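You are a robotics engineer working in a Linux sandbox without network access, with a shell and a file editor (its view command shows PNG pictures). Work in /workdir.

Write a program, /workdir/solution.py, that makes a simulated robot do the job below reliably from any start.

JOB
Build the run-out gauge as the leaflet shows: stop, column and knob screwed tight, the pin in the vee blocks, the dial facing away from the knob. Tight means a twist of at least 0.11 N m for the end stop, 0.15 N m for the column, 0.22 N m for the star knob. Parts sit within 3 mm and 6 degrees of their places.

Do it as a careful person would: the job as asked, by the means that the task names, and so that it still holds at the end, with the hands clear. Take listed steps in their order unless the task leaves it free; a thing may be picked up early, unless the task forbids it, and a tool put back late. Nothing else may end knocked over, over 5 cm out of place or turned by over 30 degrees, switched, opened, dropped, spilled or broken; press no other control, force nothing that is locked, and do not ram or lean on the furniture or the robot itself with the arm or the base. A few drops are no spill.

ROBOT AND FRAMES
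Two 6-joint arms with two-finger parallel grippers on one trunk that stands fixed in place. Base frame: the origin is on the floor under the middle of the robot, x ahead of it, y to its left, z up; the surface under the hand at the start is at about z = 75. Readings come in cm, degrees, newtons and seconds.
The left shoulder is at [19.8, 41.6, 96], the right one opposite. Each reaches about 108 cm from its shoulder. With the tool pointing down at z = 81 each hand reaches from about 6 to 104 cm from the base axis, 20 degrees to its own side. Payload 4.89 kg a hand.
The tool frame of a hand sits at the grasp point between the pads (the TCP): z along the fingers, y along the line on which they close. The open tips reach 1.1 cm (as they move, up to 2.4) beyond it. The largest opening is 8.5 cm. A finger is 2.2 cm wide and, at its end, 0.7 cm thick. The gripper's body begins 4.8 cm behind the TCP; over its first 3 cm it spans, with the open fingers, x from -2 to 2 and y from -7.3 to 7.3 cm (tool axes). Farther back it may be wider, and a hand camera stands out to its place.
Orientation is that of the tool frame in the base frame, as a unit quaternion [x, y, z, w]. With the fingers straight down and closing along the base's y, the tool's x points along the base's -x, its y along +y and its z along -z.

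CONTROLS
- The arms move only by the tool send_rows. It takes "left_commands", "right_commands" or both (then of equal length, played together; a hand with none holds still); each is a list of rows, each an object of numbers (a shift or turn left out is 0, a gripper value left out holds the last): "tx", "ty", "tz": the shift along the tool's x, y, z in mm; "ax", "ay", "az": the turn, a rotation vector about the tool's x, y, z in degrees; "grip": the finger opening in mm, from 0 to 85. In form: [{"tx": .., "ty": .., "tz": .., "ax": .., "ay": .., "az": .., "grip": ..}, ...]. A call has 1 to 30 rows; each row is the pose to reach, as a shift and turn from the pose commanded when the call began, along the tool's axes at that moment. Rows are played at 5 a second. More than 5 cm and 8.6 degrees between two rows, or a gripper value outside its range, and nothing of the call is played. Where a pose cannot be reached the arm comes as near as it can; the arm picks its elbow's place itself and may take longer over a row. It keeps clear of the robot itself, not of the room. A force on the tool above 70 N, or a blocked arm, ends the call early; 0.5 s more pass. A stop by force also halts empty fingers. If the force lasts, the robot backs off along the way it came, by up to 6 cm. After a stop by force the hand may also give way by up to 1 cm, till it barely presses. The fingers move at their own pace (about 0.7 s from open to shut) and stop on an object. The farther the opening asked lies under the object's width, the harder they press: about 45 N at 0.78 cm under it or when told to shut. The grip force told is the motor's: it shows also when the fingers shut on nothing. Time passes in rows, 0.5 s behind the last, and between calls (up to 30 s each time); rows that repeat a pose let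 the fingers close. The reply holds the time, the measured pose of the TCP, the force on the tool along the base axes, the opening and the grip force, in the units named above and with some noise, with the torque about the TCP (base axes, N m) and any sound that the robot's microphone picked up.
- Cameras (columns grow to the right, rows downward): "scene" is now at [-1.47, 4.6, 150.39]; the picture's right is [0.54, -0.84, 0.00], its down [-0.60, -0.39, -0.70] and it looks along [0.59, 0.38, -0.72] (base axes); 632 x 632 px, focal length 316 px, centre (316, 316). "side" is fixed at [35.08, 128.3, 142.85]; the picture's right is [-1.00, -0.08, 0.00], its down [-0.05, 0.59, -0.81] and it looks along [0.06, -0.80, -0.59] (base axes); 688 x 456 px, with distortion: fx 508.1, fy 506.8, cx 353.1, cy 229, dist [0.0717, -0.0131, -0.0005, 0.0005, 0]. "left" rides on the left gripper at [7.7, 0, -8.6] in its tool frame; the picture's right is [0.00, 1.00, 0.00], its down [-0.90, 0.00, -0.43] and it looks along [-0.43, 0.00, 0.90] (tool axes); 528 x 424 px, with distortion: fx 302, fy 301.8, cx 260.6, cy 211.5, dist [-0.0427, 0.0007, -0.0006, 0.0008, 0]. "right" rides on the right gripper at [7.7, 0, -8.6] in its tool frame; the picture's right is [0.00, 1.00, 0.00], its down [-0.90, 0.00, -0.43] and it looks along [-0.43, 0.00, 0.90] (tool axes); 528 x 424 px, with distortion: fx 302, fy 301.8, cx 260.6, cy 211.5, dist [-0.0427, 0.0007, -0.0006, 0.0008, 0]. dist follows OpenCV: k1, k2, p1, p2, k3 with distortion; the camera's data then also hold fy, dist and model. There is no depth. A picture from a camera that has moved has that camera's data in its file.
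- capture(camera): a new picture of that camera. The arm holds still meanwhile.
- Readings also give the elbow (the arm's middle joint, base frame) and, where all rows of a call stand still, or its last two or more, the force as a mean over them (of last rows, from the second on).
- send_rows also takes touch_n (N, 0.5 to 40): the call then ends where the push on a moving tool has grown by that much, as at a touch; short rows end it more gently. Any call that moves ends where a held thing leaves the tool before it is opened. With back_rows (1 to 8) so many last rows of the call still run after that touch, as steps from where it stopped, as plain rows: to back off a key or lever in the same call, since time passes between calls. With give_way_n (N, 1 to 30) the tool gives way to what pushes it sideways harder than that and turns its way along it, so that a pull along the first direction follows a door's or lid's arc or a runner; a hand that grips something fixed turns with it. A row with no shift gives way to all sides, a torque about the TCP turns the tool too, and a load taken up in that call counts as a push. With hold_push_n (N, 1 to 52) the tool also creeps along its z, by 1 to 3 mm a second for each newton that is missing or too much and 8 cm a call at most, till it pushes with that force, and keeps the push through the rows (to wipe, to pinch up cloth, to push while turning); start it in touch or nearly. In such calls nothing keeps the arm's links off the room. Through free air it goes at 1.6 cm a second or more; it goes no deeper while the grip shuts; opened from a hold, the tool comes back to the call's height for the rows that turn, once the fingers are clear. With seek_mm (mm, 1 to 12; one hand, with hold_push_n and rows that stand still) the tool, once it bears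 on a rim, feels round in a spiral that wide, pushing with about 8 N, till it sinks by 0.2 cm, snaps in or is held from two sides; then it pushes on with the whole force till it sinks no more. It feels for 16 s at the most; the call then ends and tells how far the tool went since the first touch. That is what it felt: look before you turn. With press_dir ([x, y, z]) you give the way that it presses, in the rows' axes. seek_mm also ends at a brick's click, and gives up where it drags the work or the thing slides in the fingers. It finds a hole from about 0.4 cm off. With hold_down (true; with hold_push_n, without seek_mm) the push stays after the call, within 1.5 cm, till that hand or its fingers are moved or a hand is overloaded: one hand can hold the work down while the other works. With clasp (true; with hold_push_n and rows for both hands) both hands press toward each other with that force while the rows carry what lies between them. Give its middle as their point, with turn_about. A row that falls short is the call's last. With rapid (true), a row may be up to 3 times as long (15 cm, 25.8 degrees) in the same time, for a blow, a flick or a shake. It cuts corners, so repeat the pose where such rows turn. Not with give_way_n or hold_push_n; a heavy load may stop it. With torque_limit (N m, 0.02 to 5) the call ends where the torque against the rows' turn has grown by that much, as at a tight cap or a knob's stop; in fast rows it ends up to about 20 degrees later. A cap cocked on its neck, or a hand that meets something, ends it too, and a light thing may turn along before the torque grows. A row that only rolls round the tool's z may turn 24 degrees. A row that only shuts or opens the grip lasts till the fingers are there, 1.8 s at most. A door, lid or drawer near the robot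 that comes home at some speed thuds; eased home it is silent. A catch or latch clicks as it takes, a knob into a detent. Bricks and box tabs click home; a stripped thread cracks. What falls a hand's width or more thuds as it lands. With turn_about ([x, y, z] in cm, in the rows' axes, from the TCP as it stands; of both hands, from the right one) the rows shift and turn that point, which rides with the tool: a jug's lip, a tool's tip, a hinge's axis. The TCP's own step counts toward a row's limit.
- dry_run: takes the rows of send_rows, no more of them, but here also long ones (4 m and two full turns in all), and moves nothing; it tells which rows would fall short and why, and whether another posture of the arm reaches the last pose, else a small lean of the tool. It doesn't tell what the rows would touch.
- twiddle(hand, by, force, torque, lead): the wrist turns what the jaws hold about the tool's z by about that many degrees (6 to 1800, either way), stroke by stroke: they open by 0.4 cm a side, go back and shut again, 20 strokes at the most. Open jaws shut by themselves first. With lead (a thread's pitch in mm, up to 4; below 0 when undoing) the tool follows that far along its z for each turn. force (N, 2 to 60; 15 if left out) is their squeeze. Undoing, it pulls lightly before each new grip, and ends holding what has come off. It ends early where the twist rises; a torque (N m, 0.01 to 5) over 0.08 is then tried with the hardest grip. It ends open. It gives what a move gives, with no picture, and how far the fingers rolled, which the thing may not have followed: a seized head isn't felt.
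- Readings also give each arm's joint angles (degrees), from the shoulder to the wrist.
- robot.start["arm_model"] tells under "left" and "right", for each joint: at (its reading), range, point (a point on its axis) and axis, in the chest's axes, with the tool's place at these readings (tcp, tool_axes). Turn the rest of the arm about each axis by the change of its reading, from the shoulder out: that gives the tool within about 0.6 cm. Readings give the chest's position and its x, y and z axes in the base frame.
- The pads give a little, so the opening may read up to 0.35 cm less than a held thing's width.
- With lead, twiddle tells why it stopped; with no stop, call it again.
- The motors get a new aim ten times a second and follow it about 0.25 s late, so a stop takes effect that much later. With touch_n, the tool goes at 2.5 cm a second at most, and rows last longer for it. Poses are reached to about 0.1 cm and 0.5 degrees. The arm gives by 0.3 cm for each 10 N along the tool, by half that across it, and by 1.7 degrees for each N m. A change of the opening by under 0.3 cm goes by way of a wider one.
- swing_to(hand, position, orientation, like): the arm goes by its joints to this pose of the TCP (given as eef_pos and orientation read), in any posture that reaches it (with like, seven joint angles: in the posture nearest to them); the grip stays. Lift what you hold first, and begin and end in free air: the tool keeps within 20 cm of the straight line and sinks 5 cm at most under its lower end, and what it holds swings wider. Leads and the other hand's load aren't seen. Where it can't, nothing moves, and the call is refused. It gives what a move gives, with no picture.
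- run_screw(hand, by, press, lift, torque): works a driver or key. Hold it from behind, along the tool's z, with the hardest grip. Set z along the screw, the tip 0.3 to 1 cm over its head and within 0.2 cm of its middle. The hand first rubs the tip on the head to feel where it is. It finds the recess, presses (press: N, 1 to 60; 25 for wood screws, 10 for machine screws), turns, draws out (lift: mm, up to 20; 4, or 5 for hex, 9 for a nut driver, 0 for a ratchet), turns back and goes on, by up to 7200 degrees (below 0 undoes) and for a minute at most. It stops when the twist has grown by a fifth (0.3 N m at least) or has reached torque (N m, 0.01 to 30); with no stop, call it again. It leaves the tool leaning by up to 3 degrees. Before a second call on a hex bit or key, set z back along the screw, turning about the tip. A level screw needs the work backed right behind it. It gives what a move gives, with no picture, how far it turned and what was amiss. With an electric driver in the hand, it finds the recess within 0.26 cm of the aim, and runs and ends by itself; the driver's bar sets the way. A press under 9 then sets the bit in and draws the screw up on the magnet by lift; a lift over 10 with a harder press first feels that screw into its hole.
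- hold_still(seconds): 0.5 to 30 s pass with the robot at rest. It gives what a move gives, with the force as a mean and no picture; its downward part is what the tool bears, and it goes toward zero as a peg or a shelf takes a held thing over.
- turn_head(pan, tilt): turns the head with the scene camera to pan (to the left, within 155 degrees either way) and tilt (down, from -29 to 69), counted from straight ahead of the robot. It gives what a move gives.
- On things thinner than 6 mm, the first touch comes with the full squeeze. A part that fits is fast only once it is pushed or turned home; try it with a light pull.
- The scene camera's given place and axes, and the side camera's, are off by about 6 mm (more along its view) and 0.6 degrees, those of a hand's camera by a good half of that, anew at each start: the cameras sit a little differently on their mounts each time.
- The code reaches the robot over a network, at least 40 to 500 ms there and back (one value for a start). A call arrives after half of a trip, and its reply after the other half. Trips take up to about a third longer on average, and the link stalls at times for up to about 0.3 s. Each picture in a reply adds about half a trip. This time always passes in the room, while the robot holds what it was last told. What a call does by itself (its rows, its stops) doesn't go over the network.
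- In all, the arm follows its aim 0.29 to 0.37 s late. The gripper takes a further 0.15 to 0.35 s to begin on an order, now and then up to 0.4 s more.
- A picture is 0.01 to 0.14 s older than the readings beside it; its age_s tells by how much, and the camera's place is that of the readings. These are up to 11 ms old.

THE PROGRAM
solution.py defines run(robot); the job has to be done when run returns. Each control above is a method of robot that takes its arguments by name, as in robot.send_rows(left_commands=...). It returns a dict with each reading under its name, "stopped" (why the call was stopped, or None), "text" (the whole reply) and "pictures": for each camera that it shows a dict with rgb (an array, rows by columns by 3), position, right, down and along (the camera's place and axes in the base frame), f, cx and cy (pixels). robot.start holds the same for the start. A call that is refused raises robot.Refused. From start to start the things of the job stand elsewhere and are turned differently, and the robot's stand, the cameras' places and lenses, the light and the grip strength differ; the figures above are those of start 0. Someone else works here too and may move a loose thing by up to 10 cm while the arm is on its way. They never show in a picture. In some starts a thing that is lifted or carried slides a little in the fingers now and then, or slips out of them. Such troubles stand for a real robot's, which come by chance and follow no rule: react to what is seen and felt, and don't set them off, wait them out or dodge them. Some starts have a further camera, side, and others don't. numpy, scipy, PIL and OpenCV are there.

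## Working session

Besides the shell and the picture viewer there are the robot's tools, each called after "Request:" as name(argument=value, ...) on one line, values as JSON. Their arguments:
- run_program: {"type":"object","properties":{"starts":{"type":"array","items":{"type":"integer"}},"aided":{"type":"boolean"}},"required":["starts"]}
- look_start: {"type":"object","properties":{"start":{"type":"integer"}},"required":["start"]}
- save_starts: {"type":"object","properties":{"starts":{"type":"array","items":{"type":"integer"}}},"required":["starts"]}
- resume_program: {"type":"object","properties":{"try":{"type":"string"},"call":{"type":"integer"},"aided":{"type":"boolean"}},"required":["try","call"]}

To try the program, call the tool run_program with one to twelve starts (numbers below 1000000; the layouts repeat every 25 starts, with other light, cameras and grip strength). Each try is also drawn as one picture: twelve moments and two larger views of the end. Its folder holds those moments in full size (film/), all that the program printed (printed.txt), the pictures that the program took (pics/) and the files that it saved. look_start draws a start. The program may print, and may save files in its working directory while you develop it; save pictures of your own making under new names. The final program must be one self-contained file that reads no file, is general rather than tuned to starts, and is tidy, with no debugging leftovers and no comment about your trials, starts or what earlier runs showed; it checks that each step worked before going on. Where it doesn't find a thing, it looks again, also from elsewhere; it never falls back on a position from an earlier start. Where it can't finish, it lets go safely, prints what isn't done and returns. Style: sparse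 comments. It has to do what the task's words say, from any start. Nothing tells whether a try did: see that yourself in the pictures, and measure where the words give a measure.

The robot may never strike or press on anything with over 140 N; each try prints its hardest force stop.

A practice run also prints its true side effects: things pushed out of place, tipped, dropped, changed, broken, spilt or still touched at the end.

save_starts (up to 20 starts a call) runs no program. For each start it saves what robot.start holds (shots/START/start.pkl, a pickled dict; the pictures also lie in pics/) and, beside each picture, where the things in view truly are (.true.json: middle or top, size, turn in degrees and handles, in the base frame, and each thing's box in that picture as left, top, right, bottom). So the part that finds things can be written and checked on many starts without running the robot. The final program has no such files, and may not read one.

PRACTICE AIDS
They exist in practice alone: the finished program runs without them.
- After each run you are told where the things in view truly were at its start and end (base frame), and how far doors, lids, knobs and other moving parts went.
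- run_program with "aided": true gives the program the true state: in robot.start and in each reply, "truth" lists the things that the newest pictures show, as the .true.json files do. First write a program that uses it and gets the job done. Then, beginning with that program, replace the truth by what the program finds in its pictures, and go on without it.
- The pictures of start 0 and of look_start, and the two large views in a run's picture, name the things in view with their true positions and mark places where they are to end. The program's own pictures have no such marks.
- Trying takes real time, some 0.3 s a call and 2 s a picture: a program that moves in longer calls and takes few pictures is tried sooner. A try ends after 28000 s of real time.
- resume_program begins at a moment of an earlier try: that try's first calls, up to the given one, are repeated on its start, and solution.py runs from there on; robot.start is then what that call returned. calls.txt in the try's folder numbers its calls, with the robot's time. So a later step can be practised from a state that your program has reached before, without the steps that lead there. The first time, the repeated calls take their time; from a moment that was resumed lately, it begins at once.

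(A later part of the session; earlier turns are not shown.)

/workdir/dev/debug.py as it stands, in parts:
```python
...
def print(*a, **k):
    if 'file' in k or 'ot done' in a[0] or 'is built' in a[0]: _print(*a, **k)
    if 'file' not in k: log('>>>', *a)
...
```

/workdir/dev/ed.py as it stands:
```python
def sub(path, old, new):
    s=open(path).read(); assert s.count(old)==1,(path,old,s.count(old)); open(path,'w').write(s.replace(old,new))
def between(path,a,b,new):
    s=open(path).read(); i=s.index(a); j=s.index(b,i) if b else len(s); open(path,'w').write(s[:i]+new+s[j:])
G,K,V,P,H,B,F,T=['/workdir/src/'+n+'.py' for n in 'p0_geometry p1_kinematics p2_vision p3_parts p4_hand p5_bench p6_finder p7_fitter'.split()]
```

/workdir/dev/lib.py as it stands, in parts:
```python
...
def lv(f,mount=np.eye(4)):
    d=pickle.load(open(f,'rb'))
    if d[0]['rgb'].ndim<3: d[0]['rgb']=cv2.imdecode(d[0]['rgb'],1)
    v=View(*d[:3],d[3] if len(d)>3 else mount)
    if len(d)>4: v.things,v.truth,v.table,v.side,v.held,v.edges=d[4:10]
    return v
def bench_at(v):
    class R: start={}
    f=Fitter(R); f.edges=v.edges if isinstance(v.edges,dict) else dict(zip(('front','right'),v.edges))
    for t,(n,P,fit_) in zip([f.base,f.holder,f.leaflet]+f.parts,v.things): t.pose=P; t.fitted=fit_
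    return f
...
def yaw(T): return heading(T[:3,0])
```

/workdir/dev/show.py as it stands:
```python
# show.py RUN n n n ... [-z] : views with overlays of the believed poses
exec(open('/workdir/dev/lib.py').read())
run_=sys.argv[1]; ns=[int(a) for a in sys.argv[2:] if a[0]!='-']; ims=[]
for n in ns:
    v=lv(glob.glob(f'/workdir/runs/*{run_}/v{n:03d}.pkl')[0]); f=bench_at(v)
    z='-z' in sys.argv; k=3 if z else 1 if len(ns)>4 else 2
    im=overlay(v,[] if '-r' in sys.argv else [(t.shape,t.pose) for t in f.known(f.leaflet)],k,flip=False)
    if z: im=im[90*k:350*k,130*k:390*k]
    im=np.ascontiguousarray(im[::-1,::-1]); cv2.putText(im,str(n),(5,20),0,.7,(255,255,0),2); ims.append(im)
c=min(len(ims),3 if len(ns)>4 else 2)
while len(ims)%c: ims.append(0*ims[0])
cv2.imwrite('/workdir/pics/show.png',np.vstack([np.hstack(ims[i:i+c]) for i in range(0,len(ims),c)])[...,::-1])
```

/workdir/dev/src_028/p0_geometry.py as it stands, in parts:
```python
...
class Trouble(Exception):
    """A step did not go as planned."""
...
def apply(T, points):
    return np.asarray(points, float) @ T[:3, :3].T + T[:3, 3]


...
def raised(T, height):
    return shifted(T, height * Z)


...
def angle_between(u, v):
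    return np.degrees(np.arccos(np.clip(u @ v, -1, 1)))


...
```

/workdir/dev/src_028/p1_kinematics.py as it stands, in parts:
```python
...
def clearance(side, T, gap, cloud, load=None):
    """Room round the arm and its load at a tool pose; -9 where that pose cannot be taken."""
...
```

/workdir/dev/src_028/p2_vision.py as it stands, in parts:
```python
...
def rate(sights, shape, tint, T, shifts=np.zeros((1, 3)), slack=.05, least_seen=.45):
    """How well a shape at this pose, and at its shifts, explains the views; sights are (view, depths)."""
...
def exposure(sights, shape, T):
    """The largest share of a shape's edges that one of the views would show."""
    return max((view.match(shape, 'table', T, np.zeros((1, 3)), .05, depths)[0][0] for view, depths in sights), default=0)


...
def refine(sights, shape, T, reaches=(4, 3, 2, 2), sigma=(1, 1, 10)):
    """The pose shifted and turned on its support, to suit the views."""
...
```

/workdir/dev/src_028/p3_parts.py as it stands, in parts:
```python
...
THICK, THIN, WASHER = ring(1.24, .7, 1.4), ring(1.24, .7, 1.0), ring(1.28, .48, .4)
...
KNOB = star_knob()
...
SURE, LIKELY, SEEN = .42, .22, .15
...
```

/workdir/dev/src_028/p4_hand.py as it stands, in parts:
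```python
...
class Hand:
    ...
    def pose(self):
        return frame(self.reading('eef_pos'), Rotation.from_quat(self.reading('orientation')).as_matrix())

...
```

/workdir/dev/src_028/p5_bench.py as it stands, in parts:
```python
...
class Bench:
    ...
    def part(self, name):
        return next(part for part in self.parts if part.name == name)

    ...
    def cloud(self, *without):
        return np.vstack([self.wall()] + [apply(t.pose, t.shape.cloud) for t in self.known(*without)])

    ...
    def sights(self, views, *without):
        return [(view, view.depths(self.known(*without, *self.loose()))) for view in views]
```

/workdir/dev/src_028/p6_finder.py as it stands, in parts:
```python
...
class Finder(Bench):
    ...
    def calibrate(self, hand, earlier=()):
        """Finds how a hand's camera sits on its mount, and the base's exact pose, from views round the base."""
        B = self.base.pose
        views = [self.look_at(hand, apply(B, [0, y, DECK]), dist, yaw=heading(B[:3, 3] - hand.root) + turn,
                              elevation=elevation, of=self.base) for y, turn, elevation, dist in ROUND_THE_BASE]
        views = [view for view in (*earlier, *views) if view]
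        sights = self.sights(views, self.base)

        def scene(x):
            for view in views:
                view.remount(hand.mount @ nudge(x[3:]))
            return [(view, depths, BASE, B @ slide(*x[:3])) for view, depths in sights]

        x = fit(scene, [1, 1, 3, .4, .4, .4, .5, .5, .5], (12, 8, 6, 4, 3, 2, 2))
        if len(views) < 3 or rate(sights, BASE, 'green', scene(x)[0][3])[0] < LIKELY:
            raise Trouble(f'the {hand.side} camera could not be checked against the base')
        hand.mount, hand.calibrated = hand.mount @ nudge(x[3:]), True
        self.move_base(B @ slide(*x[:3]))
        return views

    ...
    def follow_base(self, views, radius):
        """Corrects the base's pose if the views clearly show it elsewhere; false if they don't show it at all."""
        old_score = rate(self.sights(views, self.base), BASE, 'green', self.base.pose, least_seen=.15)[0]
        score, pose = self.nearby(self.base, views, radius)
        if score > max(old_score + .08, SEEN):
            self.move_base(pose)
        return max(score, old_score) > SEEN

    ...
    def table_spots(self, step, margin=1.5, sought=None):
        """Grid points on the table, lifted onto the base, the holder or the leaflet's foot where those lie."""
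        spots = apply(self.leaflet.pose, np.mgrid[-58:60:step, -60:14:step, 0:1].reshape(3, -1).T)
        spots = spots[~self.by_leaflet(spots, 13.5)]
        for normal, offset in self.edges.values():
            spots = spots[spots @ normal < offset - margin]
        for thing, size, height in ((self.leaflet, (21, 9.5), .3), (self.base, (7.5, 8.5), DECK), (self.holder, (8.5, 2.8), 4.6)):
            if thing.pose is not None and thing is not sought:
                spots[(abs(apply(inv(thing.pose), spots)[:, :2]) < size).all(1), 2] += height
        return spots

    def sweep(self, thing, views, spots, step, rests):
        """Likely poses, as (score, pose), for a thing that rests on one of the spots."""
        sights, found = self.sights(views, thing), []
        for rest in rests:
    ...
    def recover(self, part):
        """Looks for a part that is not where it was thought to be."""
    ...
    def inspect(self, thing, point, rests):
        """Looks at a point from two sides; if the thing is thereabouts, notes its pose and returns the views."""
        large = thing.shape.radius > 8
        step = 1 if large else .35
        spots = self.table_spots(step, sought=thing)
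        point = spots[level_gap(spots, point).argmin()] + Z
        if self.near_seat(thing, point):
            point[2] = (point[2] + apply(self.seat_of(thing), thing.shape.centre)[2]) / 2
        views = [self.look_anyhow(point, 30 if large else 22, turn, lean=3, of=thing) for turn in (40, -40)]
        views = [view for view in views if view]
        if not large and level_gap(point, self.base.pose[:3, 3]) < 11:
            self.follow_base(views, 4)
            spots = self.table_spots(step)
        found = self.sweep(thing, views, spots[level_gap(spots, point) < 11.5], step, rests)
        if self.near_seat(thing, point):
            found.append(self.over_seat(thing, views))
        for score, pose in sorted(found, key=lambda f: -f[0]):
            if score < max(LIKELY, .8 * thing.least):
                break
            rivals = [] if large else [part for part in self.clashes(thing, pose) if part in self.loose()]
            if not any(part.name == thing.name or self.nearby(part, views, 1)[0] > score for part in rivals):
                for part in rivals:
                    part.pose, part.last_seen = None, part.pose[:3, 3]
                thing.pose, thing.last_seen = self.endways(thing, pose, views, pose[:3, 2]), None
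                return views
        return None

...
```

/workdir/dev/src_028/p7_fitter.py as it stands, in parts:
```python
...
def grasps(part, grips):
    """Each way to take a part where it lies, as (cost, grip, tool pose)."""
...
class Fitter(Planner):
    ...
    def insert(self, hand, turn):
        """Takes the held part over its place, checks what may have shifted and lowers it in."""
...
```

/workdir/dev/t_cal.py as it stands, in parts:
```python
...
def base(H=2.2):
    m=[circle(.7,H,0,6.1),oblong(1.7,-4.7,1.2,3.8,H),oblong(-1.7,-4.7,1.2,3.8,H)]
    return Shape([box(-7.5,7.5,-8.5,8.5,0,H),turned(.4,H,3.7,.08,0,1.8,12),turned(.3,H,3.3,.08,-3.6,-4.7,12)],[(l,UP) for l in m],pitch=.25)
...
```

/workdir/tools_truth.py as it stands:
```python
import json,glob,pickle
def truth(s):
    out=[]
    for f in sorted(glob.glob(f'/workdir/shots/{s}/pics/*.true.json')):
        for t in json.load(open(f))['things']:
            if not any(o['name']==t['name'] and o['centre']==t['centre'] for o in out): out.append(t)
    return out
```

View /workdir/pics/show.png

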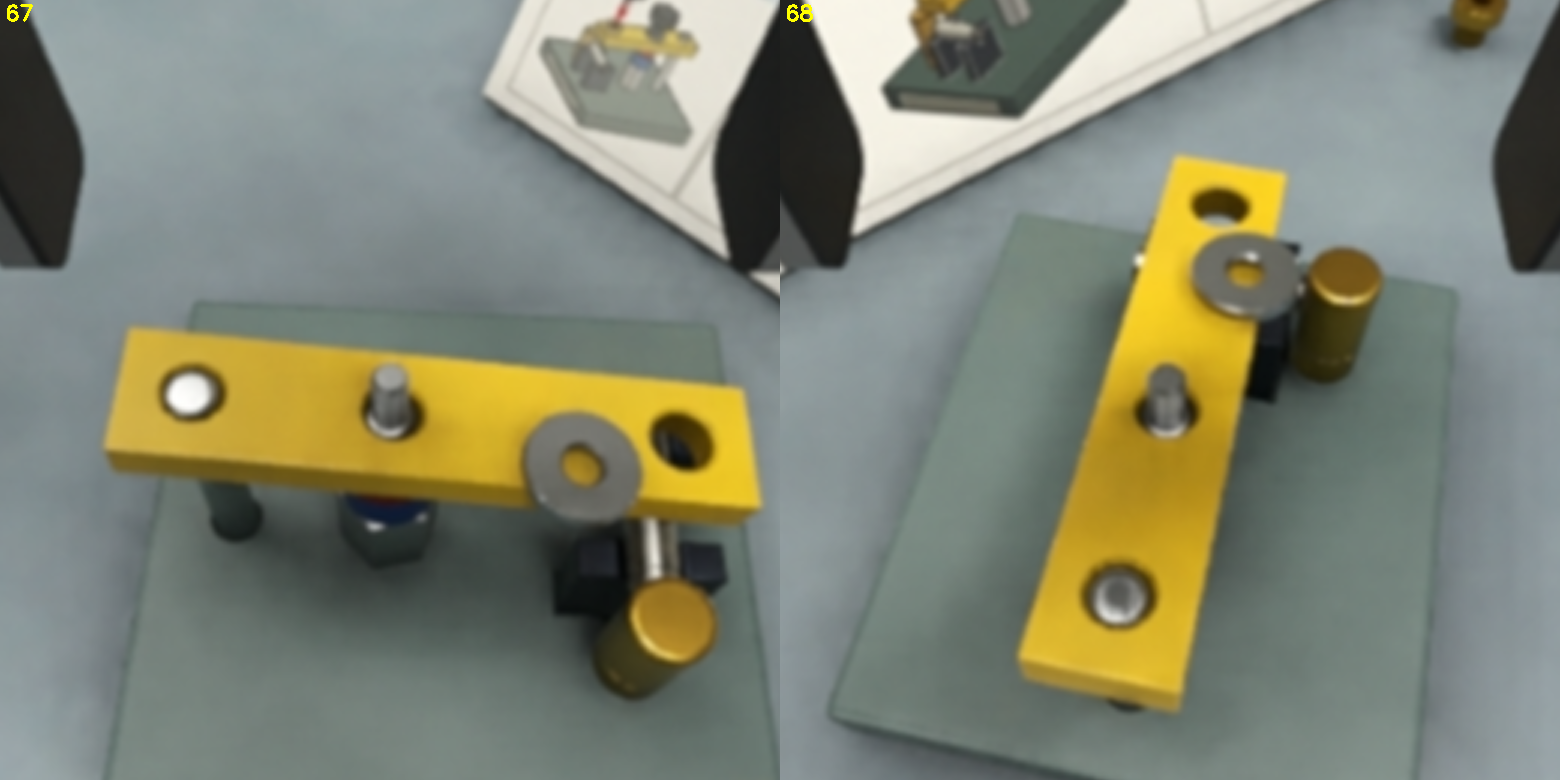

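```bash
cd /workdir && python3 - <<'E'
import sys; sys.path.insert(0,'dev')
from ed import *
sub(F,'''"""Grid points on the table, lifted onto the base, the holder or the leaflet's foot where those lie."""''','''"""Grid points on the table, lifted onto the base, the holder or the leaflet's foot, and more on top of the arm."""''')
sub(F,""" < size).all(1), 2] += height
        return spots
""",""" < size).all(1), 2] += height
        arm = self.part('gauge arm')
        if arm.pose is not None and sought in self.parts and sought is not arm:
            spots = np.r_[spots, apply(arm.pose, np.mgrid[-1.4:1.5:step, -6.9:7:step, 1.2:1.3].reshape(3, -1).T)]
        return spots
""")
sub(F,"""            self.follow_base(views, 4)
            spots = self.table_spots(step)""","""            self.follow_base(views, 4)
            spots = self.table_spots(step, sought=thing)""")
sub(F,"""< LIKELY:
            raise Trouble(f'the {hand.side} camera""","""< LIKELY:
            self.follow_base([view for view, *_ in scene(0 * x)[:3]], 12)
            raise Trouble(f'the {hand.side} camera""")
E
cat > /tmp/tw.py <<'E'
exec(open('/workdir/dev/lib.py').read())
vs=[lv('/workdir/runs/028_start87/v%03d.pkl'%n) for n in (67,68)]
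f=bench_at(vs[0]); it=iter(vs)
f.look_anyhow=lambda *a,**k: next(it)
w=f.part('washer'); w.pose=None; w.last_seen=np.array([49.27,43.66,90.45])
t=time.time(); print(bool(f.recover(w)), w.pose[:3,3], angle_between(w.pose[:3,2],Z), time.time()-t)
S=f.sights(vs,w)
for dz in (-.4,-.2,0,.2): 
    T=refine(S,WASHER,raised(w.pose,dz)); print(dz,T[:3,3],rate(S,WASHER,'steel',T))
pl=[ (c,angle_between(p[:3,2],-Z), min(clearance('left',T,g.opening,f.cloud(w)) for T in (p,))) for c,g,p in grasps(w,w.grips) if p[2,2]<-.99]; print(np.round(pl,2)[:12,2])
vs=[lv('/workdir/runs/028_start81/v%03d.pkl'%n) for n in range(19,22)]
print([v.side for v in vs]); f=bench_at(vs[0]); t=time.time(); print(f.base.pose[:3,3], f.follow_base(vs,12), f.base.pose[:3,3], yaw(f.base.pose),time.time()-t)
E
python3 /tmp/tw.py; awk '/==== PART star knob/{f=1} /==== PART dial/{f=0} f' runs/028_start85/log.txt | grep -vE " view |TEXT|twiddle|base score|touch_n': 8" | awk '!s[$0]++' | cut -c1-175 | head -120
```

```text
True [50.82 39.85 84.2 ] 0.0 0.4380314350128174
-0.4 [51.01 39.91 83.8 ] [0.63]
-0.2 [50.9  39.89 84.  ] [0.55]
0 [50.83 39.84 84.2 ] [0.47]
0.2 [50.73 39.82 84.4 ] [0.36]
[0.14 0.14 0.14 0.14 0.14 0.14 0.14 0.14 0.14 0.14 0.14 0.14]
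['right', 'right', 'right']
[70.14 -9.35 75.  ] True [70.9  -8.71 75.  ] -141.20103404537826 0.5582144260406494
 531   1249 ==== PART star knob (54.25 21.28 75.00 y41.5 t0.0) seat (47.29 41.95 84.60 y146.0 t0.0) cpu 202
 531   1249   plan left grip 0 tilt 0 (54.25 21.28 78.48 y176.5 t180.0) seat (47.29 41.95 84.60 y71.0 t0.0)
 534   1252   nearby star knob r 1.2 score 0.00 0.00 (54.25 21.28 75.00 y41.5 t0.0) -> (54.21 21.22 75.00 y40.7 t0.0) 
 534   1252   nearby star knob r 3.4327113561766103 score 0.08 0.08 (54.25 21.28 75.00 y41.5 t0.0) -> (57.91 21.46 75.00 y18.8 t0.0) 
 534   1252   nearby star knob r 3.4327113561766103 score 0.09 0.09 (54.25 21.28 75.00 y41.5 t0.0) -> (56.54 21.26 76.67 y167.2 t90.0) 
 534   1252   nearby star knob r 3.4327113561766103 score 0.05 0.05 (54.25 21.28 75.00 y41.5 t0.0) -> (57.74 20.15 77.70 y6.0 t180.0) 
 534   1252   nearby star knob r 3.4327113561766103 score 0.10 0.10 (54.25 21.28 75.00 y41.5 t0.0) -> (56.78 21.52 75.75 y176.7 t62.0) 
 534   1252 >>> With the star knob: it is no longer where it was.
 540   1260   sweep star knob [97, 98] ['0.34 (61.82 20.77 76.67 y-15.8 t90.0)', '0.25 (59.82 19.57 75.75 y-104.2 t62.0)', '0.22 (61.91 20.60 75.75 y-20.7 t62.0)']
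 540   1260   inspect star knob [54.25 21.28 75.  ] True (61.82 20.77 76.67 y-15.8 t90.0)
 540   1260   plan left grip 0 tilt 30 (59.39 21.47 78.30 y164.2 t150.0) seat (47.29 41.95 84.60 y26.0 t0.0)
 543   1265   nearby star knob r 1.2 score 0.27 0.27 (61.82 20.77 76.67 y-15.8 t90.0) -> (60.07 19.77 76.67 y-75.8 t90.0) 
 543   1265   nearby star knob r 3.4327113561766103 score 0.28 0.28 (61.82 20.77 76.67 y-15.8 t90.0) -> (60.11 21.26 75.00 y15.5 t0.0) 
 543   1265   nearby star knob r 3.4327113561766103 score 0.27 0.27 (61.82 20.77 76.67 y-15.8 t90.0) -> (60.06 19.78 76.67 y-76.1 t90.0) 
 543   1265   nearby star knob r 3.4327113561766103 score 0.21 0.21 (61.82 20.77 76.67 y-15.8 t90.0) -> (61.70 20.67 76.67 y-17.1 t90.0) 
 543   1265   nearby star knob r 3.4327113561766103 score 0.38 0.38 (61.82 20.77 76.67 y-15.8 t90.0) -> (61.23 19.93 75.75 y-42.0 t62.0) 
 543   1265   plan left grip 0 tilt 30 (59.53 21.45 78.36 y138.0 t150.0) seat (47.29 41.95 84.60 y11.0 t0.0)
 546   1269   nearby star knob r 1.2 score 0.24 0.24 (61.23 19.93 75.75 y-42.0 t62.0) -> (61.33 20.03 75.75 y-38.4 t62.0) 
 546   1269   nearby star knob r 3.4327113561766103 score 0.24 0.24 (61.23 19.93 75.75 y-42.0 t62.0) -> (61.33 20.04 75.75 y-38.5 t62.0) 
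 546   1269   nearby star knob r 3.4327113561766103 score 0.26 0.26 (61.23 19.93 75.75 y-42.0 t62.0) -> (61.86 20.66 76.67 y-17.9 t90.0) 
 546   1269   nearby star knob r 3.4327113561766103 score 0.24 0.24 (61.23 19.93 75.75 y-42.0 t62.0) -> (61.35 20.06 75.75 y-37.5 t62.0) 
 546   1269   plan left grip 0 tilt 30 (59.54 21.45 78.36 y141.6 t150.0) seat (47.29 41.95 84.60 y11.0 t0.0)
 554   1283   took star knob gap 3.68 F [-0.6  0.5 -0.3] grip 25.2
 558   1289   load [0. 0. 0.] turn 0.0 gap 3.64 score 0.04 
 564   1298     send_rows {'touch_n': 3.5} | row 9 (left): TOUCH | pos [48.47, 42.19, 88.55] F [0.3, -0.1, -0.7] M [0.01, 0.01, 0.02] gap 3.64
 564   1298   lowered (47.29 41.97 85.36 y11.1 t0.4) short 0.01
 564   1298   felt 0.01
 564   1298   inserted (47.29 41.97 85.36 y11.1 t0.4) seat (47.29 41.95 84.60 y146.0 t0.0)
 565   1300     SOUND ['heard: thud']
 568   1303   confirm star knob [102] score 0.00 (47.29 41.97 85.35 y11.0 t0.0) -> None 
 568   1303 >>> With the star knob: it did not stay where it was put.
 574   1311   nearby base r 4 score 0.52 0.52 (48.24 43.36 75.00 y146.0 t0.0) -> (48.22 43.39 75.00 y146.0 t0.0) 
 574   1311   sweep star knob [103, 104] ['0.46 (52.26 41.92 80.20 y61.9 t180.0)', '0.41 (52.26 41.91 80.20 y1.6 t180.0)', '0.30 (51.43 41.61 77.50 y-0.7 t0.0)']
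 574   1311   over_seat star knob 0.02 (47.35 41.93 84.80 y-94.0 t0.0)
 574   1311   inspect star knob [47.29 41.97 85.35] True (52.26 41.92 80.20 y61.9 t180.0)
 574   1311   plan left grip 1 tilt 60 (52.97 40.77 81.06 y121.9 t120.0) STOPOVER (64.08 32.49 76.67 y-150.0 t90.0)
 577   1326   nearby star knob r 1.2 score 0.63 0.63 (52.26 41.92 80.20 y61.9 t180.0) -> (52.27 41.89 80.20 y62.1 t180.0) 
 577   1326   nearby star knob r 1.2 score 0.63 0.63 (52.26 41.92 80.20 y61.9 t180.0) -> (52.27 41.89 80.20 y62.0 t180.0) 
 577   1326   plan left grip 1 tilt 60 (52.99 40.74 81.06 y122.1 t120.0) STOPOVER (64.08 32.49 76.67 y-150.0 t90.0)
 582   1344   took star knob gap 1.73 F [-0.4  0.1 -0.9] grip 26.1
 587   1356   load [0. 0. 0.] turn 0.0 gap 1.73 score 0.04 
 589   1360     send_rows {'touch_n': 3.5} | row 7 (left): TOUCH | pos [64.56, 31.6, 78.17] F [0.6, 0.1, -0.8] M [0.02, 0.0, -0.01] gap 1.73
 589   1360   lowered (64.10 32.41 76.79 y-150.0 t90.0) short 0.12
 593   1364   nearby star knob r 0.5 score 0.28 0.28 (64.10 32.41 76.67 y-150.0 t90.0) -> (64.34 32.78 76.67 y-158.7 t90.0) 
 593   1364   nearby star knob r 2.7327113561766105 score 0.25 0.25 (64.10 32.41 76.67 y-150.0 t90.0) -> (63.15 34.75 75.00 y31.4 t0.0) 
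 593   1364   nearby star knob r 2.7327113561766105 score 0.30 0.30 (64.10 32.41 76.67 y-150.0 t90.0) -> (63.26 36.66 76.67 y97.4 t90.0) 
 593   1364   nearby star knob r 2.7327113561766105 score 0.20 0.20 (64.10 32.41 76.67 y-150.0 t90.0) -> (63.83 35.24 77.70 y29.9 t180.0) 
 593   1364   nearby star knob r 2.7327113561766105 score 0.41 0.41 (64.10 32.41 76.67 y-150.0 t90.0) -> (63.57 36.37 75.75 y87.5 t62.0) 
 593   1364   plan left grip 0 tilt 30 (63.47 34.09 78.36 y-92.5 t150.0) seat (47.29 41.95 84.60 y26.0 t0.0)
 596   1368   nearby star knob r 1.2 score 0.24 0.24 (63.57 36.37 75.75 y87.5 t62.0) -> (65.07 33.49 75.75 y-36.1 t62.0) 
 596   1368   nearby star knob r 3.4327113561766103 score 0.21 0.21 (63.57 36.37 75.75 y87.5 t62.0) -> (63.96 36.26 75.75 y79.1 t62.0) 
 596   1368   nearby star knob r 3.4327113561766103 score 0.29 0.29 (63.57 36.37 75.75 y87.5 t62.0) -> (64.36 36.46 76.67 y71.1 t90.0) 
 596   1368   nearby star knob r 3.4327113561766103 score 0.24 0.24 (63.57 36.37 75.75 y87.5 t62.0) -> (65.06 33.49 75.75 y-36.1 t62.0) 
 596   1368   plan left grip 0 tilt 30 (63.22 34.84 78.36 y-36.1 t150.0) seat (47.29 41.95 84.60 y-94.0 t0.0)
 599   1374   nearby star knob r 1.2 score 0.33 0.33 (65.07 33.49 75.75 y-36.1 t62.0) -> (64.41 32.81 75.75 y-59.6 t62.0) 
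 599   1374   nearby star knob r 3.4327113561766103 score 0.15 0.15 (65.07 33.49 75.75 y-36.1 t62.0) -> (63.73 33.89 75.00 y22.1 t0.0) 
 599   1374   nearby star knob r 3.4327113561766103 score 0.55 0.55 (65.07 33.49 75.75 y-36.1 t62.0) -> (64.50 32.70 76.67 y-59.3 t90.0) 
 599   1374   nearby star knob r 3.4327113561766103 score 0.16 0.16 (65.07 33.49 75.75 y-36.1 t62.0) -> (64.62 34.98 77.70 y70.2 t180.0) 
 599   1374   nearby star knob r 3.4327113561766103 score 0.33 0.33 (65.07 33.49 75.75 y-36.1 t62.0) -> (64.43 32.81 75.75 y-59.3 t62.0) 
 599   1374   plan left grip 0 tilt 30 (63.21 34.88 78.30 y-59.3 t150.0) seat (47.29 41.95 84.60 y-94.0 t0.0)
 602   1377   nearby star knob r 1.2 score 0.56 0.56 (64.50 32.70 76.67 y-59.3 t90.0) -> (64.50 32.71 76.67 y-59.5 t90.0) 
 602   1377   nearby star knob r 1.2 score 0.56 0.56 (64.50 32.70 76.67 y-59.3 t90.0) -> (64.49 32.71 76.67 y-59.6 t90.0) 
 602   1377   nearby star knob r 1.2 score 0.57 0.57 (64.50 32.70 76.67 y-59.3 t90.0) -> (64.49 32.71 76.67 y-59.7 t90.0) 
 602   1377   plan left grip 0 tilt 30 (63.21 34.89 78.30 y-59.5 t150.0) seat (47.29 41.95 84.60 y-94.0 t0.0)
 606   1385   took star knob gap 3.53 F [-0.4 -0.1 -1.5] grip 25.6
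 610   1392   load [0.04 0.   0.08] turn 0.7 gap 3.53 score 0.48 
 615   1400     send_rows {'touch_n': 3.5} | row 8 (left): TOUCH | pos [47.17, 40.32, 88.0] F [0.5, -0.1, 0.3] M [0.02, -0.01, 0.06] gap 3.53
 615   1400   lowered (47.30 41.98 85.34 y-94.0 t0.4) short -0.00
 615   1400   felt -0.00
 615   1400   inserted (47.30 41.98 85.34 y-94.0 t0.4) seat (47.29 41.95 84.60 y146.0 t0.0)
 619   1405   confirm star knob [112] score 0.55 (47.30 41.98 85.35 y-94.0 t0.0) -> (47.26 41.96 85.35 y-79.9 t0.0) 
 619   1405   stroke left tilt 0 (47.29 41.95 88.83 y-154.0 t180.0) -> (47.29 41.95 85.35 y-94.0 t0.0)
 622   1410   confirm star knob [113] score 0.47 (47.29 41.95 85.35 y-94.0 t0.0) -> (47.25 41.98 85.35 y-79.2 t0.0) 
 622   1410   stroke left tilt 0 (47.29 41.95 88.83 y-154.2 t180.0) -> (47.29 41.95 85.35 y-79.2 t0.0)
 627   1419   took star knob gap 3.50 F [ 0.9 -3.1  0.6] grip 25.5
 634   1594   confirm star knob [114] score 0.57 (47.29 41.95 84.60 y146.0 t0.0) -> (47.26 41.97 84.60 y112.7 t0.0) 
 634   1594 >>> The star knob is in place.
 634   1594 ==== PART stem bush (47.17 22.00 75.00 y-4.3 t0.0) seat (50.97 47.36 83.00 y146.0 t0.0) cpu 234
 634   1594   plan left grip 0 tilt 0 (47.17 22.00 78.67 y175.7 t180.0) seat (50.97 47.36 83.00 y26.0 t0.0)
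 637   1598   nearby stem bush r 1.2 score 0.67 0.67 (47.17 22.00 75.00 y-4.3 t0.0) -> (47.19 21.95 75.00 y-5.0 t0.0) 
 637   1598   plan left grip 0 tilt 0 (47.19 21.95 78.67 y175.0 t180.0) seat (50.97 47.36 83.00 y26.0 t0.0)
 643   1608   took stem bush gap 2.17 F [-0.2  0.1 -0.6] grip 25.9
 645   1612     send_rows {} | row 8 (left): the held thing left the tool | pos [51.07, 33.46, 87.98] F [-0.2, 0.6, -0.5] M [0.01, 0.0, 0.01] gap 0.02
 645   1612 >>> With the stem bush: stopped in row 8 (left hand): the held thing left the tool; the commanded pose is now the measured one.
 652   1621   nearby base r 4 score 0.45 0.45 (48.24 43.36 75.00 y146.0 t0.0) -> (48.23 43.35 75.00 y146.1 t0.0) 
 652   1621   sweep stem bush [116, 117] ['0.52 (49.71 27.67 75.62 y-78.2 t70.0)', '0.37 (50.01 27.75 75.62 y-67.7 t70.0)', '0.29 (50.22 29.49 75.62 y38.4 t70.0)']
 652   1621   inspect stem bush [51.07 33.46 87.98] True (49.71 27.67 75.62 y-78.2 t70.0)
 652   1621   plan left grip 0 tilt 0 (49.40 29.19 78.20 y101.8 t180.0) STOPOVER (49.90 23.28 76.10 y30.0 t90.0)
 655   1626   nearby stem bush r 1.2 score 0.55 0.55 (49.71 27.67 75.62 y-78.2 t70.0) -> (49.71 27.67 75.62 y-78.6 t70.0) 
 655   1626   plan left grip 0 tilt 0 (49.41 29.19 78.20 y101.4 t180.0) STOPOVER (49.90 23.28 76.10 y30.0 t90.0)
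 662   1637   took stem bush gap 2.11 F [-0.4  0.4 -0.6] grip 26.1
 664   1640     send_rows {} | row 1 (left): the held thing left the tool | pos [49.38, 29.24, 80.17] F [0.8, 0.1, -0.4] M [-0.01, 0.03, -0.03] gap 0.0
 664   1640 >>> With the stem bush: stopped in row 1 (left hand): the held thing left the tool; the commanded pose is now the measured one.
 671   1650   sweep stem bush [119, 120] ['0.55 (49.77 27.93 75.62 y-65.8 t70.0)', '0.32 (48.27 29.14 75.62 y-170.5 t70.0)', '0.31 (49.61 27.93 76.10 y-72.5 t90.0)']
 671   1650   inspect stem bush [49.38 29.24 80.17] True (49.77 27.93 75.62 y-65.8 t70.0)
 671   1650   plan left grip 0 tilt 0 (49.13 29.34 78.20 y114.2 t180.0) STOPOVER (49.90 23.28 76.10 y30.0 t90.0)
 674   1654   nearby stem bush r 1.2 score 0.55 0.55 (49.77 27.93 75.62 y-65.8 t70.0) -> (49.78 27.92 75.62 y-65.7 t70.0) 
 674   1654   plan left grip 0 tilt 0 (49.14 29.33 78.20 y114.3 t180.0) STOPOVER (49.90 23.28 76.10 y30.0 t90.0)
 682   1667   took stem bush gap 2.13 F [-0.5 -0.4  0.4] grip 26.3
 686   1674   load [-0.03  0.   -0.08] turn 0.1 gap 2.13 score 0.42 
 689   1679     send_rows {'touch_n': 3.5} | row 6 (left): TOUCH | pos [47.82, 22.14, 77.89] F [-0.4, 0.2, 1.0] M [-0.02, 0.01, -0.05] gap 2.13
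 689   1679   lowered (49.84 23.32 76.14 y23.8 t89.7) short 0.05
 693   1684   nearby stem bush r 0.5 score 0.62 0.62 (49.84 23.32 76.10 y30.0 t90.0) -> (49.87 23.47 76.10 y30.1 t90.0) 
 693   1684   nearby stem bush r 0.5 score 0.62 0.62 (49.84 23.32 76.10 y30.0 t90.0) -> (49.86 23.48 76.10 y30.4 t90.0) 
 693   1684   nearby stem bush r 0.5 score 0.62 0.62 (49.84 23.32 76.10 y30.0 t90.0) -> (49.86 23.48 76.10 y30.3 t90.0) 
 693   1684   plan left grip 0 tilt 30 (48.14 22.47 78.34 y-149.9 t150.0) seat (50.97 47.36 83.00 y56.0 t0.0)
 696   1687   nearby stem bush r 1.2 score 0.62 0.62 (49.87 23.47 76.10 y30.1 t90.0) -> (49.88 23.47 76.10 y29.8 t90.0) 
 696   1687   plan left grip 0 tilt 30 (48.15 22.48 78.34 y-150.2 t150.0) seat (50.97 47.36 83.00 y56.0 t0.0)
 700   1695   took stem bush gap 2.14 F [-0.6  0.  -0.5] grip 25.6
 704   1702   load [0. 0. 0.] turn 0.0 gap 2.14 score 0.54 
 704   1702   mate (47.95 42.89 83.00 y146.0 t0.0) -> (48.00 42.83 83.00 y146.0 t0.0) 
 706   1706     send_rows {'touch_n': 3.5} | row 5 (left): TOUCH | pos [52.26, 49.17, 86.29] F [0.6, 0.8, 0.8] M [0.02, 0.0, -0.01] gap 2.14
 706   1706   lowered (51.02 47.31 84.26 y56.2 t0.3) short 1.27
 707   1709     send_rows {'hold_push_n': 8, 'press_dir': [-0.86, 0.01, 0.5]} |  | pos [52.27, 49.16, 86.2] F [-0.2, 0.5, 6.4] M [-0.15, -0.05, 0.02] gap 2.14
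 708   1726     send_rows {'seek_mm': 4, 'hold_push_n': 8, 'press_dir': [-0.86, 0.01, 0.5]} |  | pos [51.64, 48.74, 85.9] F [1.7, -0.5, 8.0] M [-0.15, 0.08, 0.09] gap 2.14
 709   1727     send_rows {'touch_n': 3.5} | row 3 (left): TOUCH | pos [51.64, 48.75, 85.88] F [-0.5, -0.2, 0.5] M [-0.03, 0.04, -0.02] gap 2.14
 709   1727   lowered (50.22 46.97 83.91 y51.9 t1.3) short 0.86
 710   1730     send_rows {'hold_push_n': 8, 'press_dir': [-0.86, 0.01, 0.5]} |  | pos [51.64, 48.77, 85.85] F [0.2, 0.4, 7.8] M [-0.17, 0.12, 0.05] gap 2.14
 711   1747     send_rows {'seek_mm': 4, 'hold_push_n': 8, 'press_dir': [-0.86, 0.01, 0.5]} |  | pos [51.29, 48.71, 85.57] F [-5.5, -10.4, 8.7] M [-0.24, 0.02, -0.12] gap 2.14
 712   1748     send_rows {'touch_n': 3.5} | row 3 (left): TOUCH | pos [51.28, 48.69, 85.62] F [-0.8, -0.6, 3.4] M [-0.05, 0.0, 0.02] gap 2.14
```

```bash
cd /workdir && python3 dev/show.py 028_start85 97 98 99 100 -z -r; awk '/==== PART washer/{f=1} /==== PART star/{f=0} f' runs/028_start85/log.txt | grep -E "inspect|>>>|stroke|plan " | awk '!s[$0]++' | cut -c1-150 | head -30
```

```text
 419    926   plan left grip 0 tilt 0 (54.59 13.02 82.58 y173.1 t180.0) seat (47.29 41.95 84.20 y-49.0 t0.0)
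 422    930 >>> With the washer: it is no longer where it was.
 428    938   inspect parts holder [54.69 12.32 75.  ] True (59.15 7.94 75.00 y-93.2 t0.0)
 428    938   plan left grip 0 tilt 0 (59.19 8.64 82.58 y161.8 t180.0) seat (47.29 41.95 84.20 y-49.0 t0.0)
 431    943   plan left grip 0 tilt 0 (59.38 8.57 82.58 y158.2 t180.0) seat (47.29 41.95 84.20 y-64.0 t0.0)
 437    956 >>> With the washer: stopped in row 17 (left hand): the held thing left the tool; the commanded pose is now the measured one.
 444    966   inspect washer [47.32 41.98 90.57] True (45.98 44.48 77.50 y-1.7 t0.0)
 444    966   stroke left tilt 15 (45.48 44.75 80.20 y150.0 t165.0) -> (45.98 52.48 77.50 y-1.7 t0.0)
 447    989   stroke left tilt 15 (45.50 44.75 80.20 y150.0 t165.0) -> (45.99 52.48 77.50 y-2.4 t0.0)
 461   1026   inspect washer [45.99 52.48 77.5 ] True (46.31 44.49 77.50 y0.8 t0.0)
 461   1026   stroke left tilt 30 (45.29 45.07 80.23 y150.0 t150.0) -> (46.31 52.49 77.50 y0.8 t0.0)
 464   1048   stroke left tilt 30 (45.32 45.02 80.23 y150.0 t150.0) -> (46.34 52.45 77.50 y-0.4 t0.0)
 477   1085   inspect washer [46.34 52.45 77.5 ] True (46.68 45.87 77.50 y-0.0 t0.0)
 477   1085   stroke left tilt 0 (45.91 46.30 79.80 y150.0 t180.0) -> (50.68 52.79 77.50 y-0.0 t0.0)
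 480   1108   stroke left tilt 0 (45.89 46.30 79.80 y150.0 t180.0) -> (50.66 52.80 77.50 y-0.6 t0.0)
 493   1145   inspect washer [50.66 52.8  77.5 ] True (46.94 46.64 77.50 y-0.9 t0.0)
 493   1145   stroke left tilt 0 (46.17 47.07 79.80 y150.0 t180.0) -> (50.94 53.57 77.50 y-0.9 t0.0)
 496   1167   stroke left tilt 0 (46.16 47.04 79.80 y150.0 t180.0) -> (50.93 53.54 77.50 y0.6 t0.0)
 509   1203   inspect washer [50.93 53.54 77.5 ] True (46.86 47.16 77.50 y-0.2 t0.0)
 509   1203   plan left grip 0 tilt 30 (46.57 47.24 80.11 y-15.2 t150.0) seat (47.29 41.95 84.20 y-139.0 t0.0)
 513   1213   plan left grip 0 tilt 30 (46.55 47.20 80.11 y-15.2 t150.0) seat (47.29 41.95 84.20 y-139.0 t0.0)
 531   1249 >>> The washer is in place.
```

View /workdir/pics/show.png

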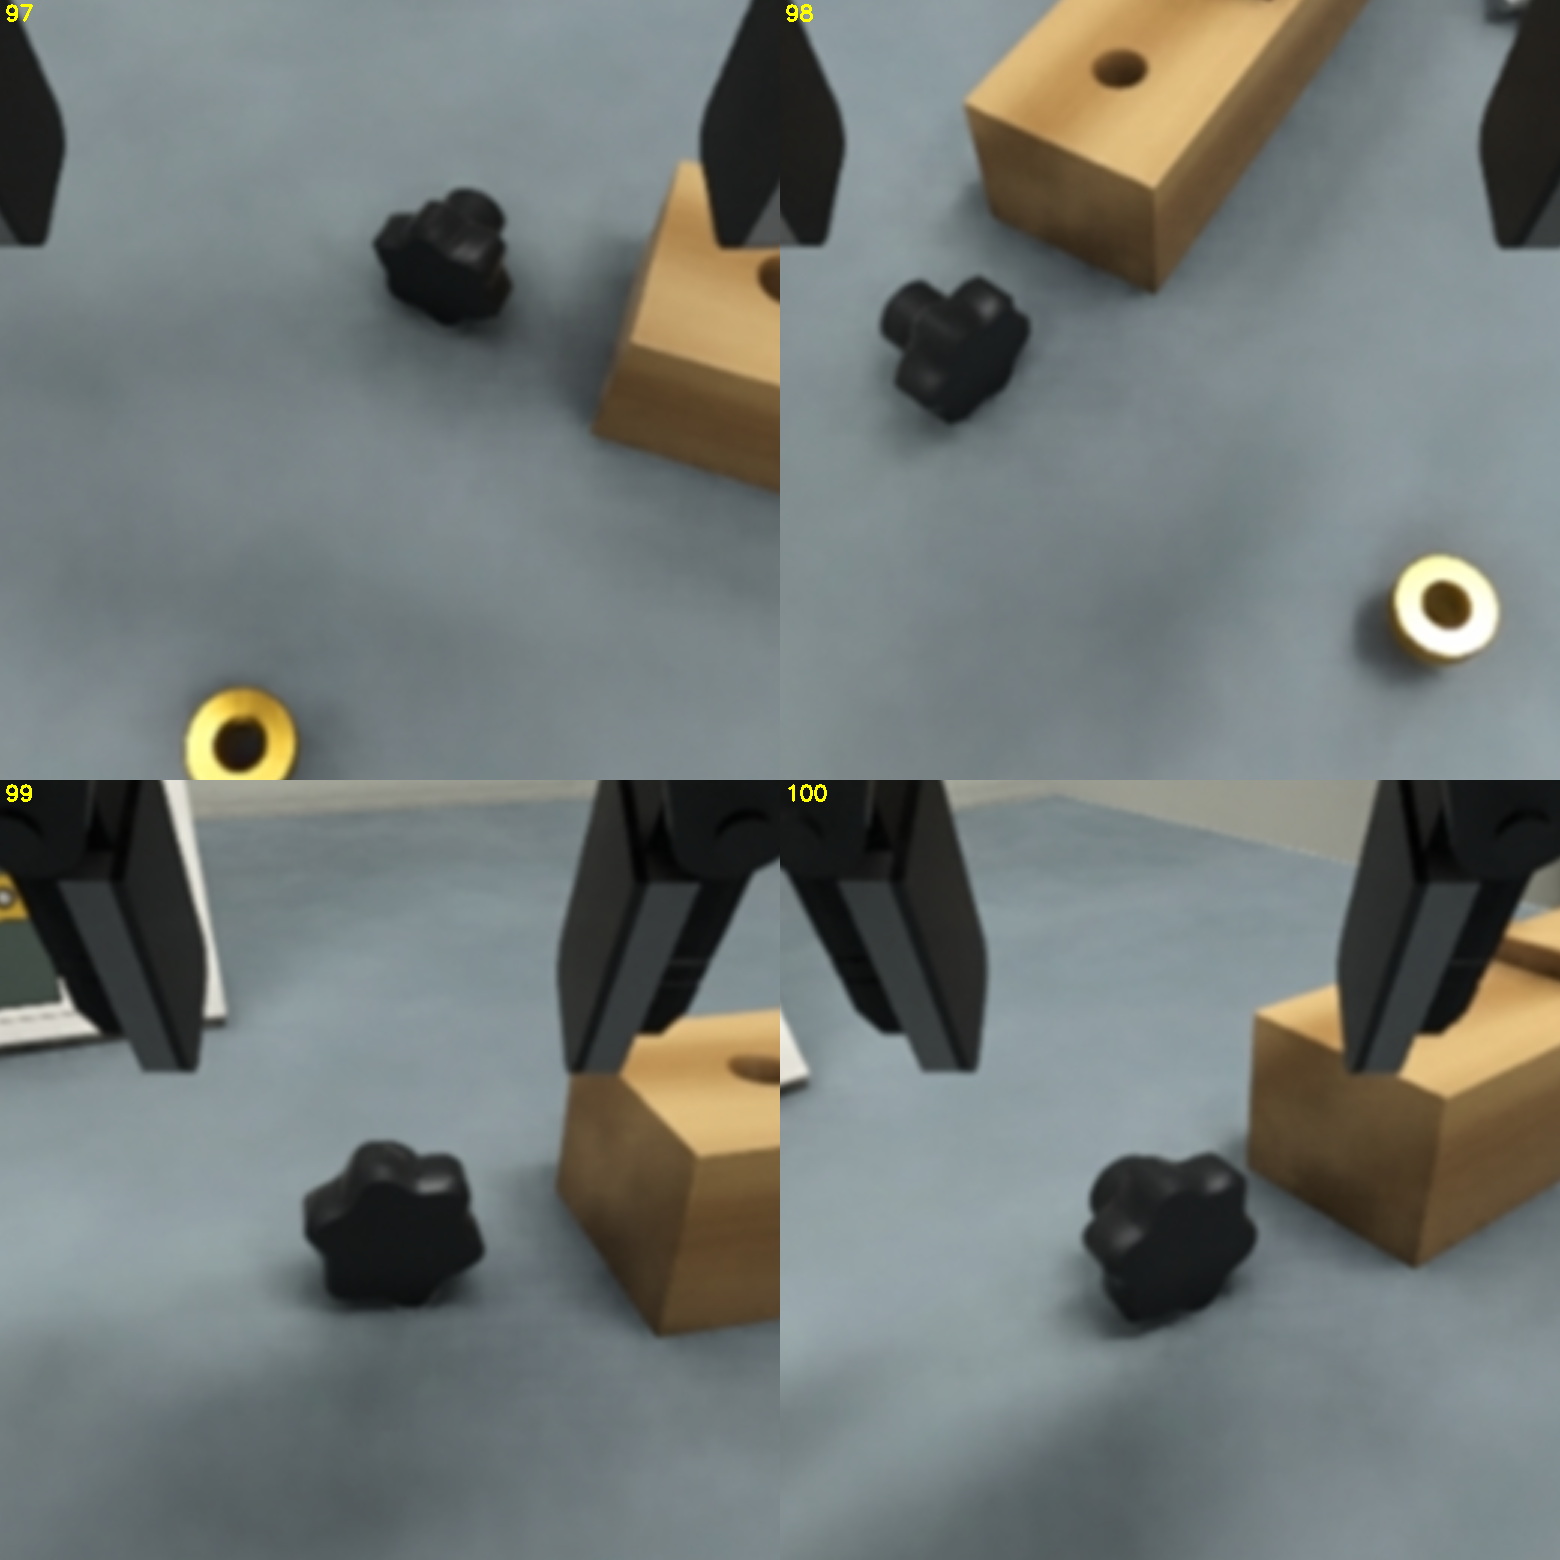

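```bash
cd /workdir && cat > /tmp/tk.py <<'E'
exec(open('/workdir/dev/lib.py').read())
out=[]
for n in range(17,97):
    v=lv('/workdir/runs/028_start85/v%03d.pkl'%n); f=bench_at(v); k=f.part('star knob')
    if k.pose is None: continue
    S=f.sights([v],k); e=exposure(S,KNOB,k.pose)
    if e>.6: out.append('%d:%.2f'%(n,rate(S,KNOB,'black',refine(S,KNOB,k.pose))[0]))
print(out)
E
python3 /tmp/tk.py; grep -nE "PART|>>>|view (2[0-9]|3[0-9]|4[0-4]) " runs/028_start85/log.txt | cut -c1-110 | head -50
```

```text
['25:0.44', '27:0.35', '30:0.43', '36:0.38', '41:0.55', '43:0.47', '58:0.51', '65:0.00', '66:0.00', '77:0.00', '78:0.00', '80:0.00', '95:0.00', '96:0.00']
28:  68    102   view 20 left (86.08 83.20 93.83 y164.1 t167.7)
33:  71    111   view 21 left (54.31 7.30 94.94 y-172.8 t177.5)
34:  74    115   view 22 left (57.57 12.22 94.94 y107.2 t177.4)
54:  74    115 >>> INJECTED base (41.96 37.48 75.00 y141.6 t0.0)
55:  74    115 ==== PART end stop (36.04 66.93 75.00 y-2.0 t0.0) seat (47.65 39.10 77.50 y141.6 t0.0) cpu 30
57:  77    141   view 23 left (36.18 66.99 86.75 y-137.3 t179.7)
62:  87    157   view 24 left (47.74 39.20 85.33 y-173.2 t179.6)
64:  90    161   view 25 left (38.49 35.54 97.48 y-152.4 t166.7)
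66:  92    165 >>> INJECTED drop end stop (38.57 37.11 97.47 y-175.7 t170.2)
67:  92    165 >>> With the end stop: the held thing left the tool.
68:  96    171   view 26 left (37.76 38.14 90.21 y-145.6 t177.1)
69:  99    175   view 27 left (37.98 39.68 90.09 y134.6 t177.3)
74: 102    180   view 28 left (50.13 36.40 85.12 y173.8 t135.4)
82: 110    196   view 29 left (47.02 37.62 84.95 y-114.0 t135.0)
84: 113    200   view 30 left (38.38 35.67 97.42 y-152.3 t166.4)
85: 116    205   view 31 left (38.94 40.15 97.43 y137.9 t166.5)
89: 119    212   view 32 left (53.29 43.98 84.88 y-108.9 t135.2)
96: 129    226   view 33 left (51.61 38.95 87.07 y-108.9 t134.5)
99: 132    230   view 34 left (53.70 45.48 89.57 y-153.8 t179.7)
108: 146    355   view 35 left (53.74 45.18 89.36 y-154.8 t179.3)
110: 146    355 >>> The end stop is in place.
111: 146    355 ==== PART column (62.02 23.00 75.00 y20.6 t0.0) seat (47.29 42.02 77.50 y146.3 t0.0) cpu 36
113: 149    358   view 36 left (61.99 23.01 87.74 y170.7 t179.7)
118: 161    377   view 37 left (47.27 42.10 85.16 y-168.7 t179.9)
127: 172    394   view 38 left (47.18 41.85 90.71 y-168.6 t179.8)
130: 175    397   view 39 left (47.29 42.06 90.84 y-168.6 t179.8)
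139: 187    524   view 40 left (47.00 41.92 90.32 y-172.9 t178.6)
141: 187    524 >>> The column is in place.
142: 187    524 ==== PART guide rod (59.52 13.37 75.40 y-93.3 t0.0) seat (44.91 38.44 76.30 y146.3 t0.0) cpu 3
144: 190    528   view 41 left (59.55 13.31 91.22 y176.9 t179.6)
149: 199    544   view 42 left (44.92 38.41 88.65 y-153.9 t179.6)
156: 209    559   view 43 left (44.88 38.50 92.19 y-153.9 t179.3)
158: 209    559 >>> The guide rod is in place.
159: 209    559 ==== PART vee block (34.83 58.83 75.00 y29.7 t0.0) seat (52.32 46.48 76.30 y146.3 t0.0) cpu 38
161: 212    563   view 44 left (36.42 59.73 86.82 y-149.9 t165.1)
166: 221    577 >>> INJECTED drop vee block (38.23 57.79 82.54 y-162.1 t165.4)
167: 221    577 >>> With the vee block: the held thing left the tool.
189: 250    622 >>> The vee block is in place.
190: 250    622 ==== PART vee block (40.39 66.81 75.00 y29.6 t0.0) seat (49.49 48.37 76.30 y146.3 t0.0) cpu 41
208: 273    673 >>> The vee block is in place.
209: 273    673 ==== PART setting pin (44.93 59.93 75.60 y-62.2 t90.0) seat (50.90 47.43 80.55 y146.3 t90.0) c
227: 296    713 >>> The setting pin is in place.
228: 296    713 ==== PART thick spacer (75.33 4.92 75.00 y-0.8 t0.0) seat (47.29 42.02 80.60 y146.3 t0.0) cpu 
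235: 308    737 >>> INJECTED drop thick spacer (72.55 18.38 82.54 y-175.0 t179.7)
236: 308    737 >>> With the thick spacer: the held thing left the tool.
258: 339    790 >>> The thick spacer is in place.
259: 339    790 ==== PART thin spacer (50.78 15.90 75.00 y1.7 t0.0) seat (47.29 42.02 82.00 y146.3 t0.0) cpu 4
277: 364    838 >>> The thin spacer is in place.
293: 376    855 ==== PART gauge arm (57.72 69.90 75.00 y131.0 t0.0) seat (47.90 42.86 83.00 y146.0 t0.0) cpu 5
300: 387    875 >>> INJECTED drop gauge arm (56.64 61.03 82.92 y-134.2 t179.9)
```

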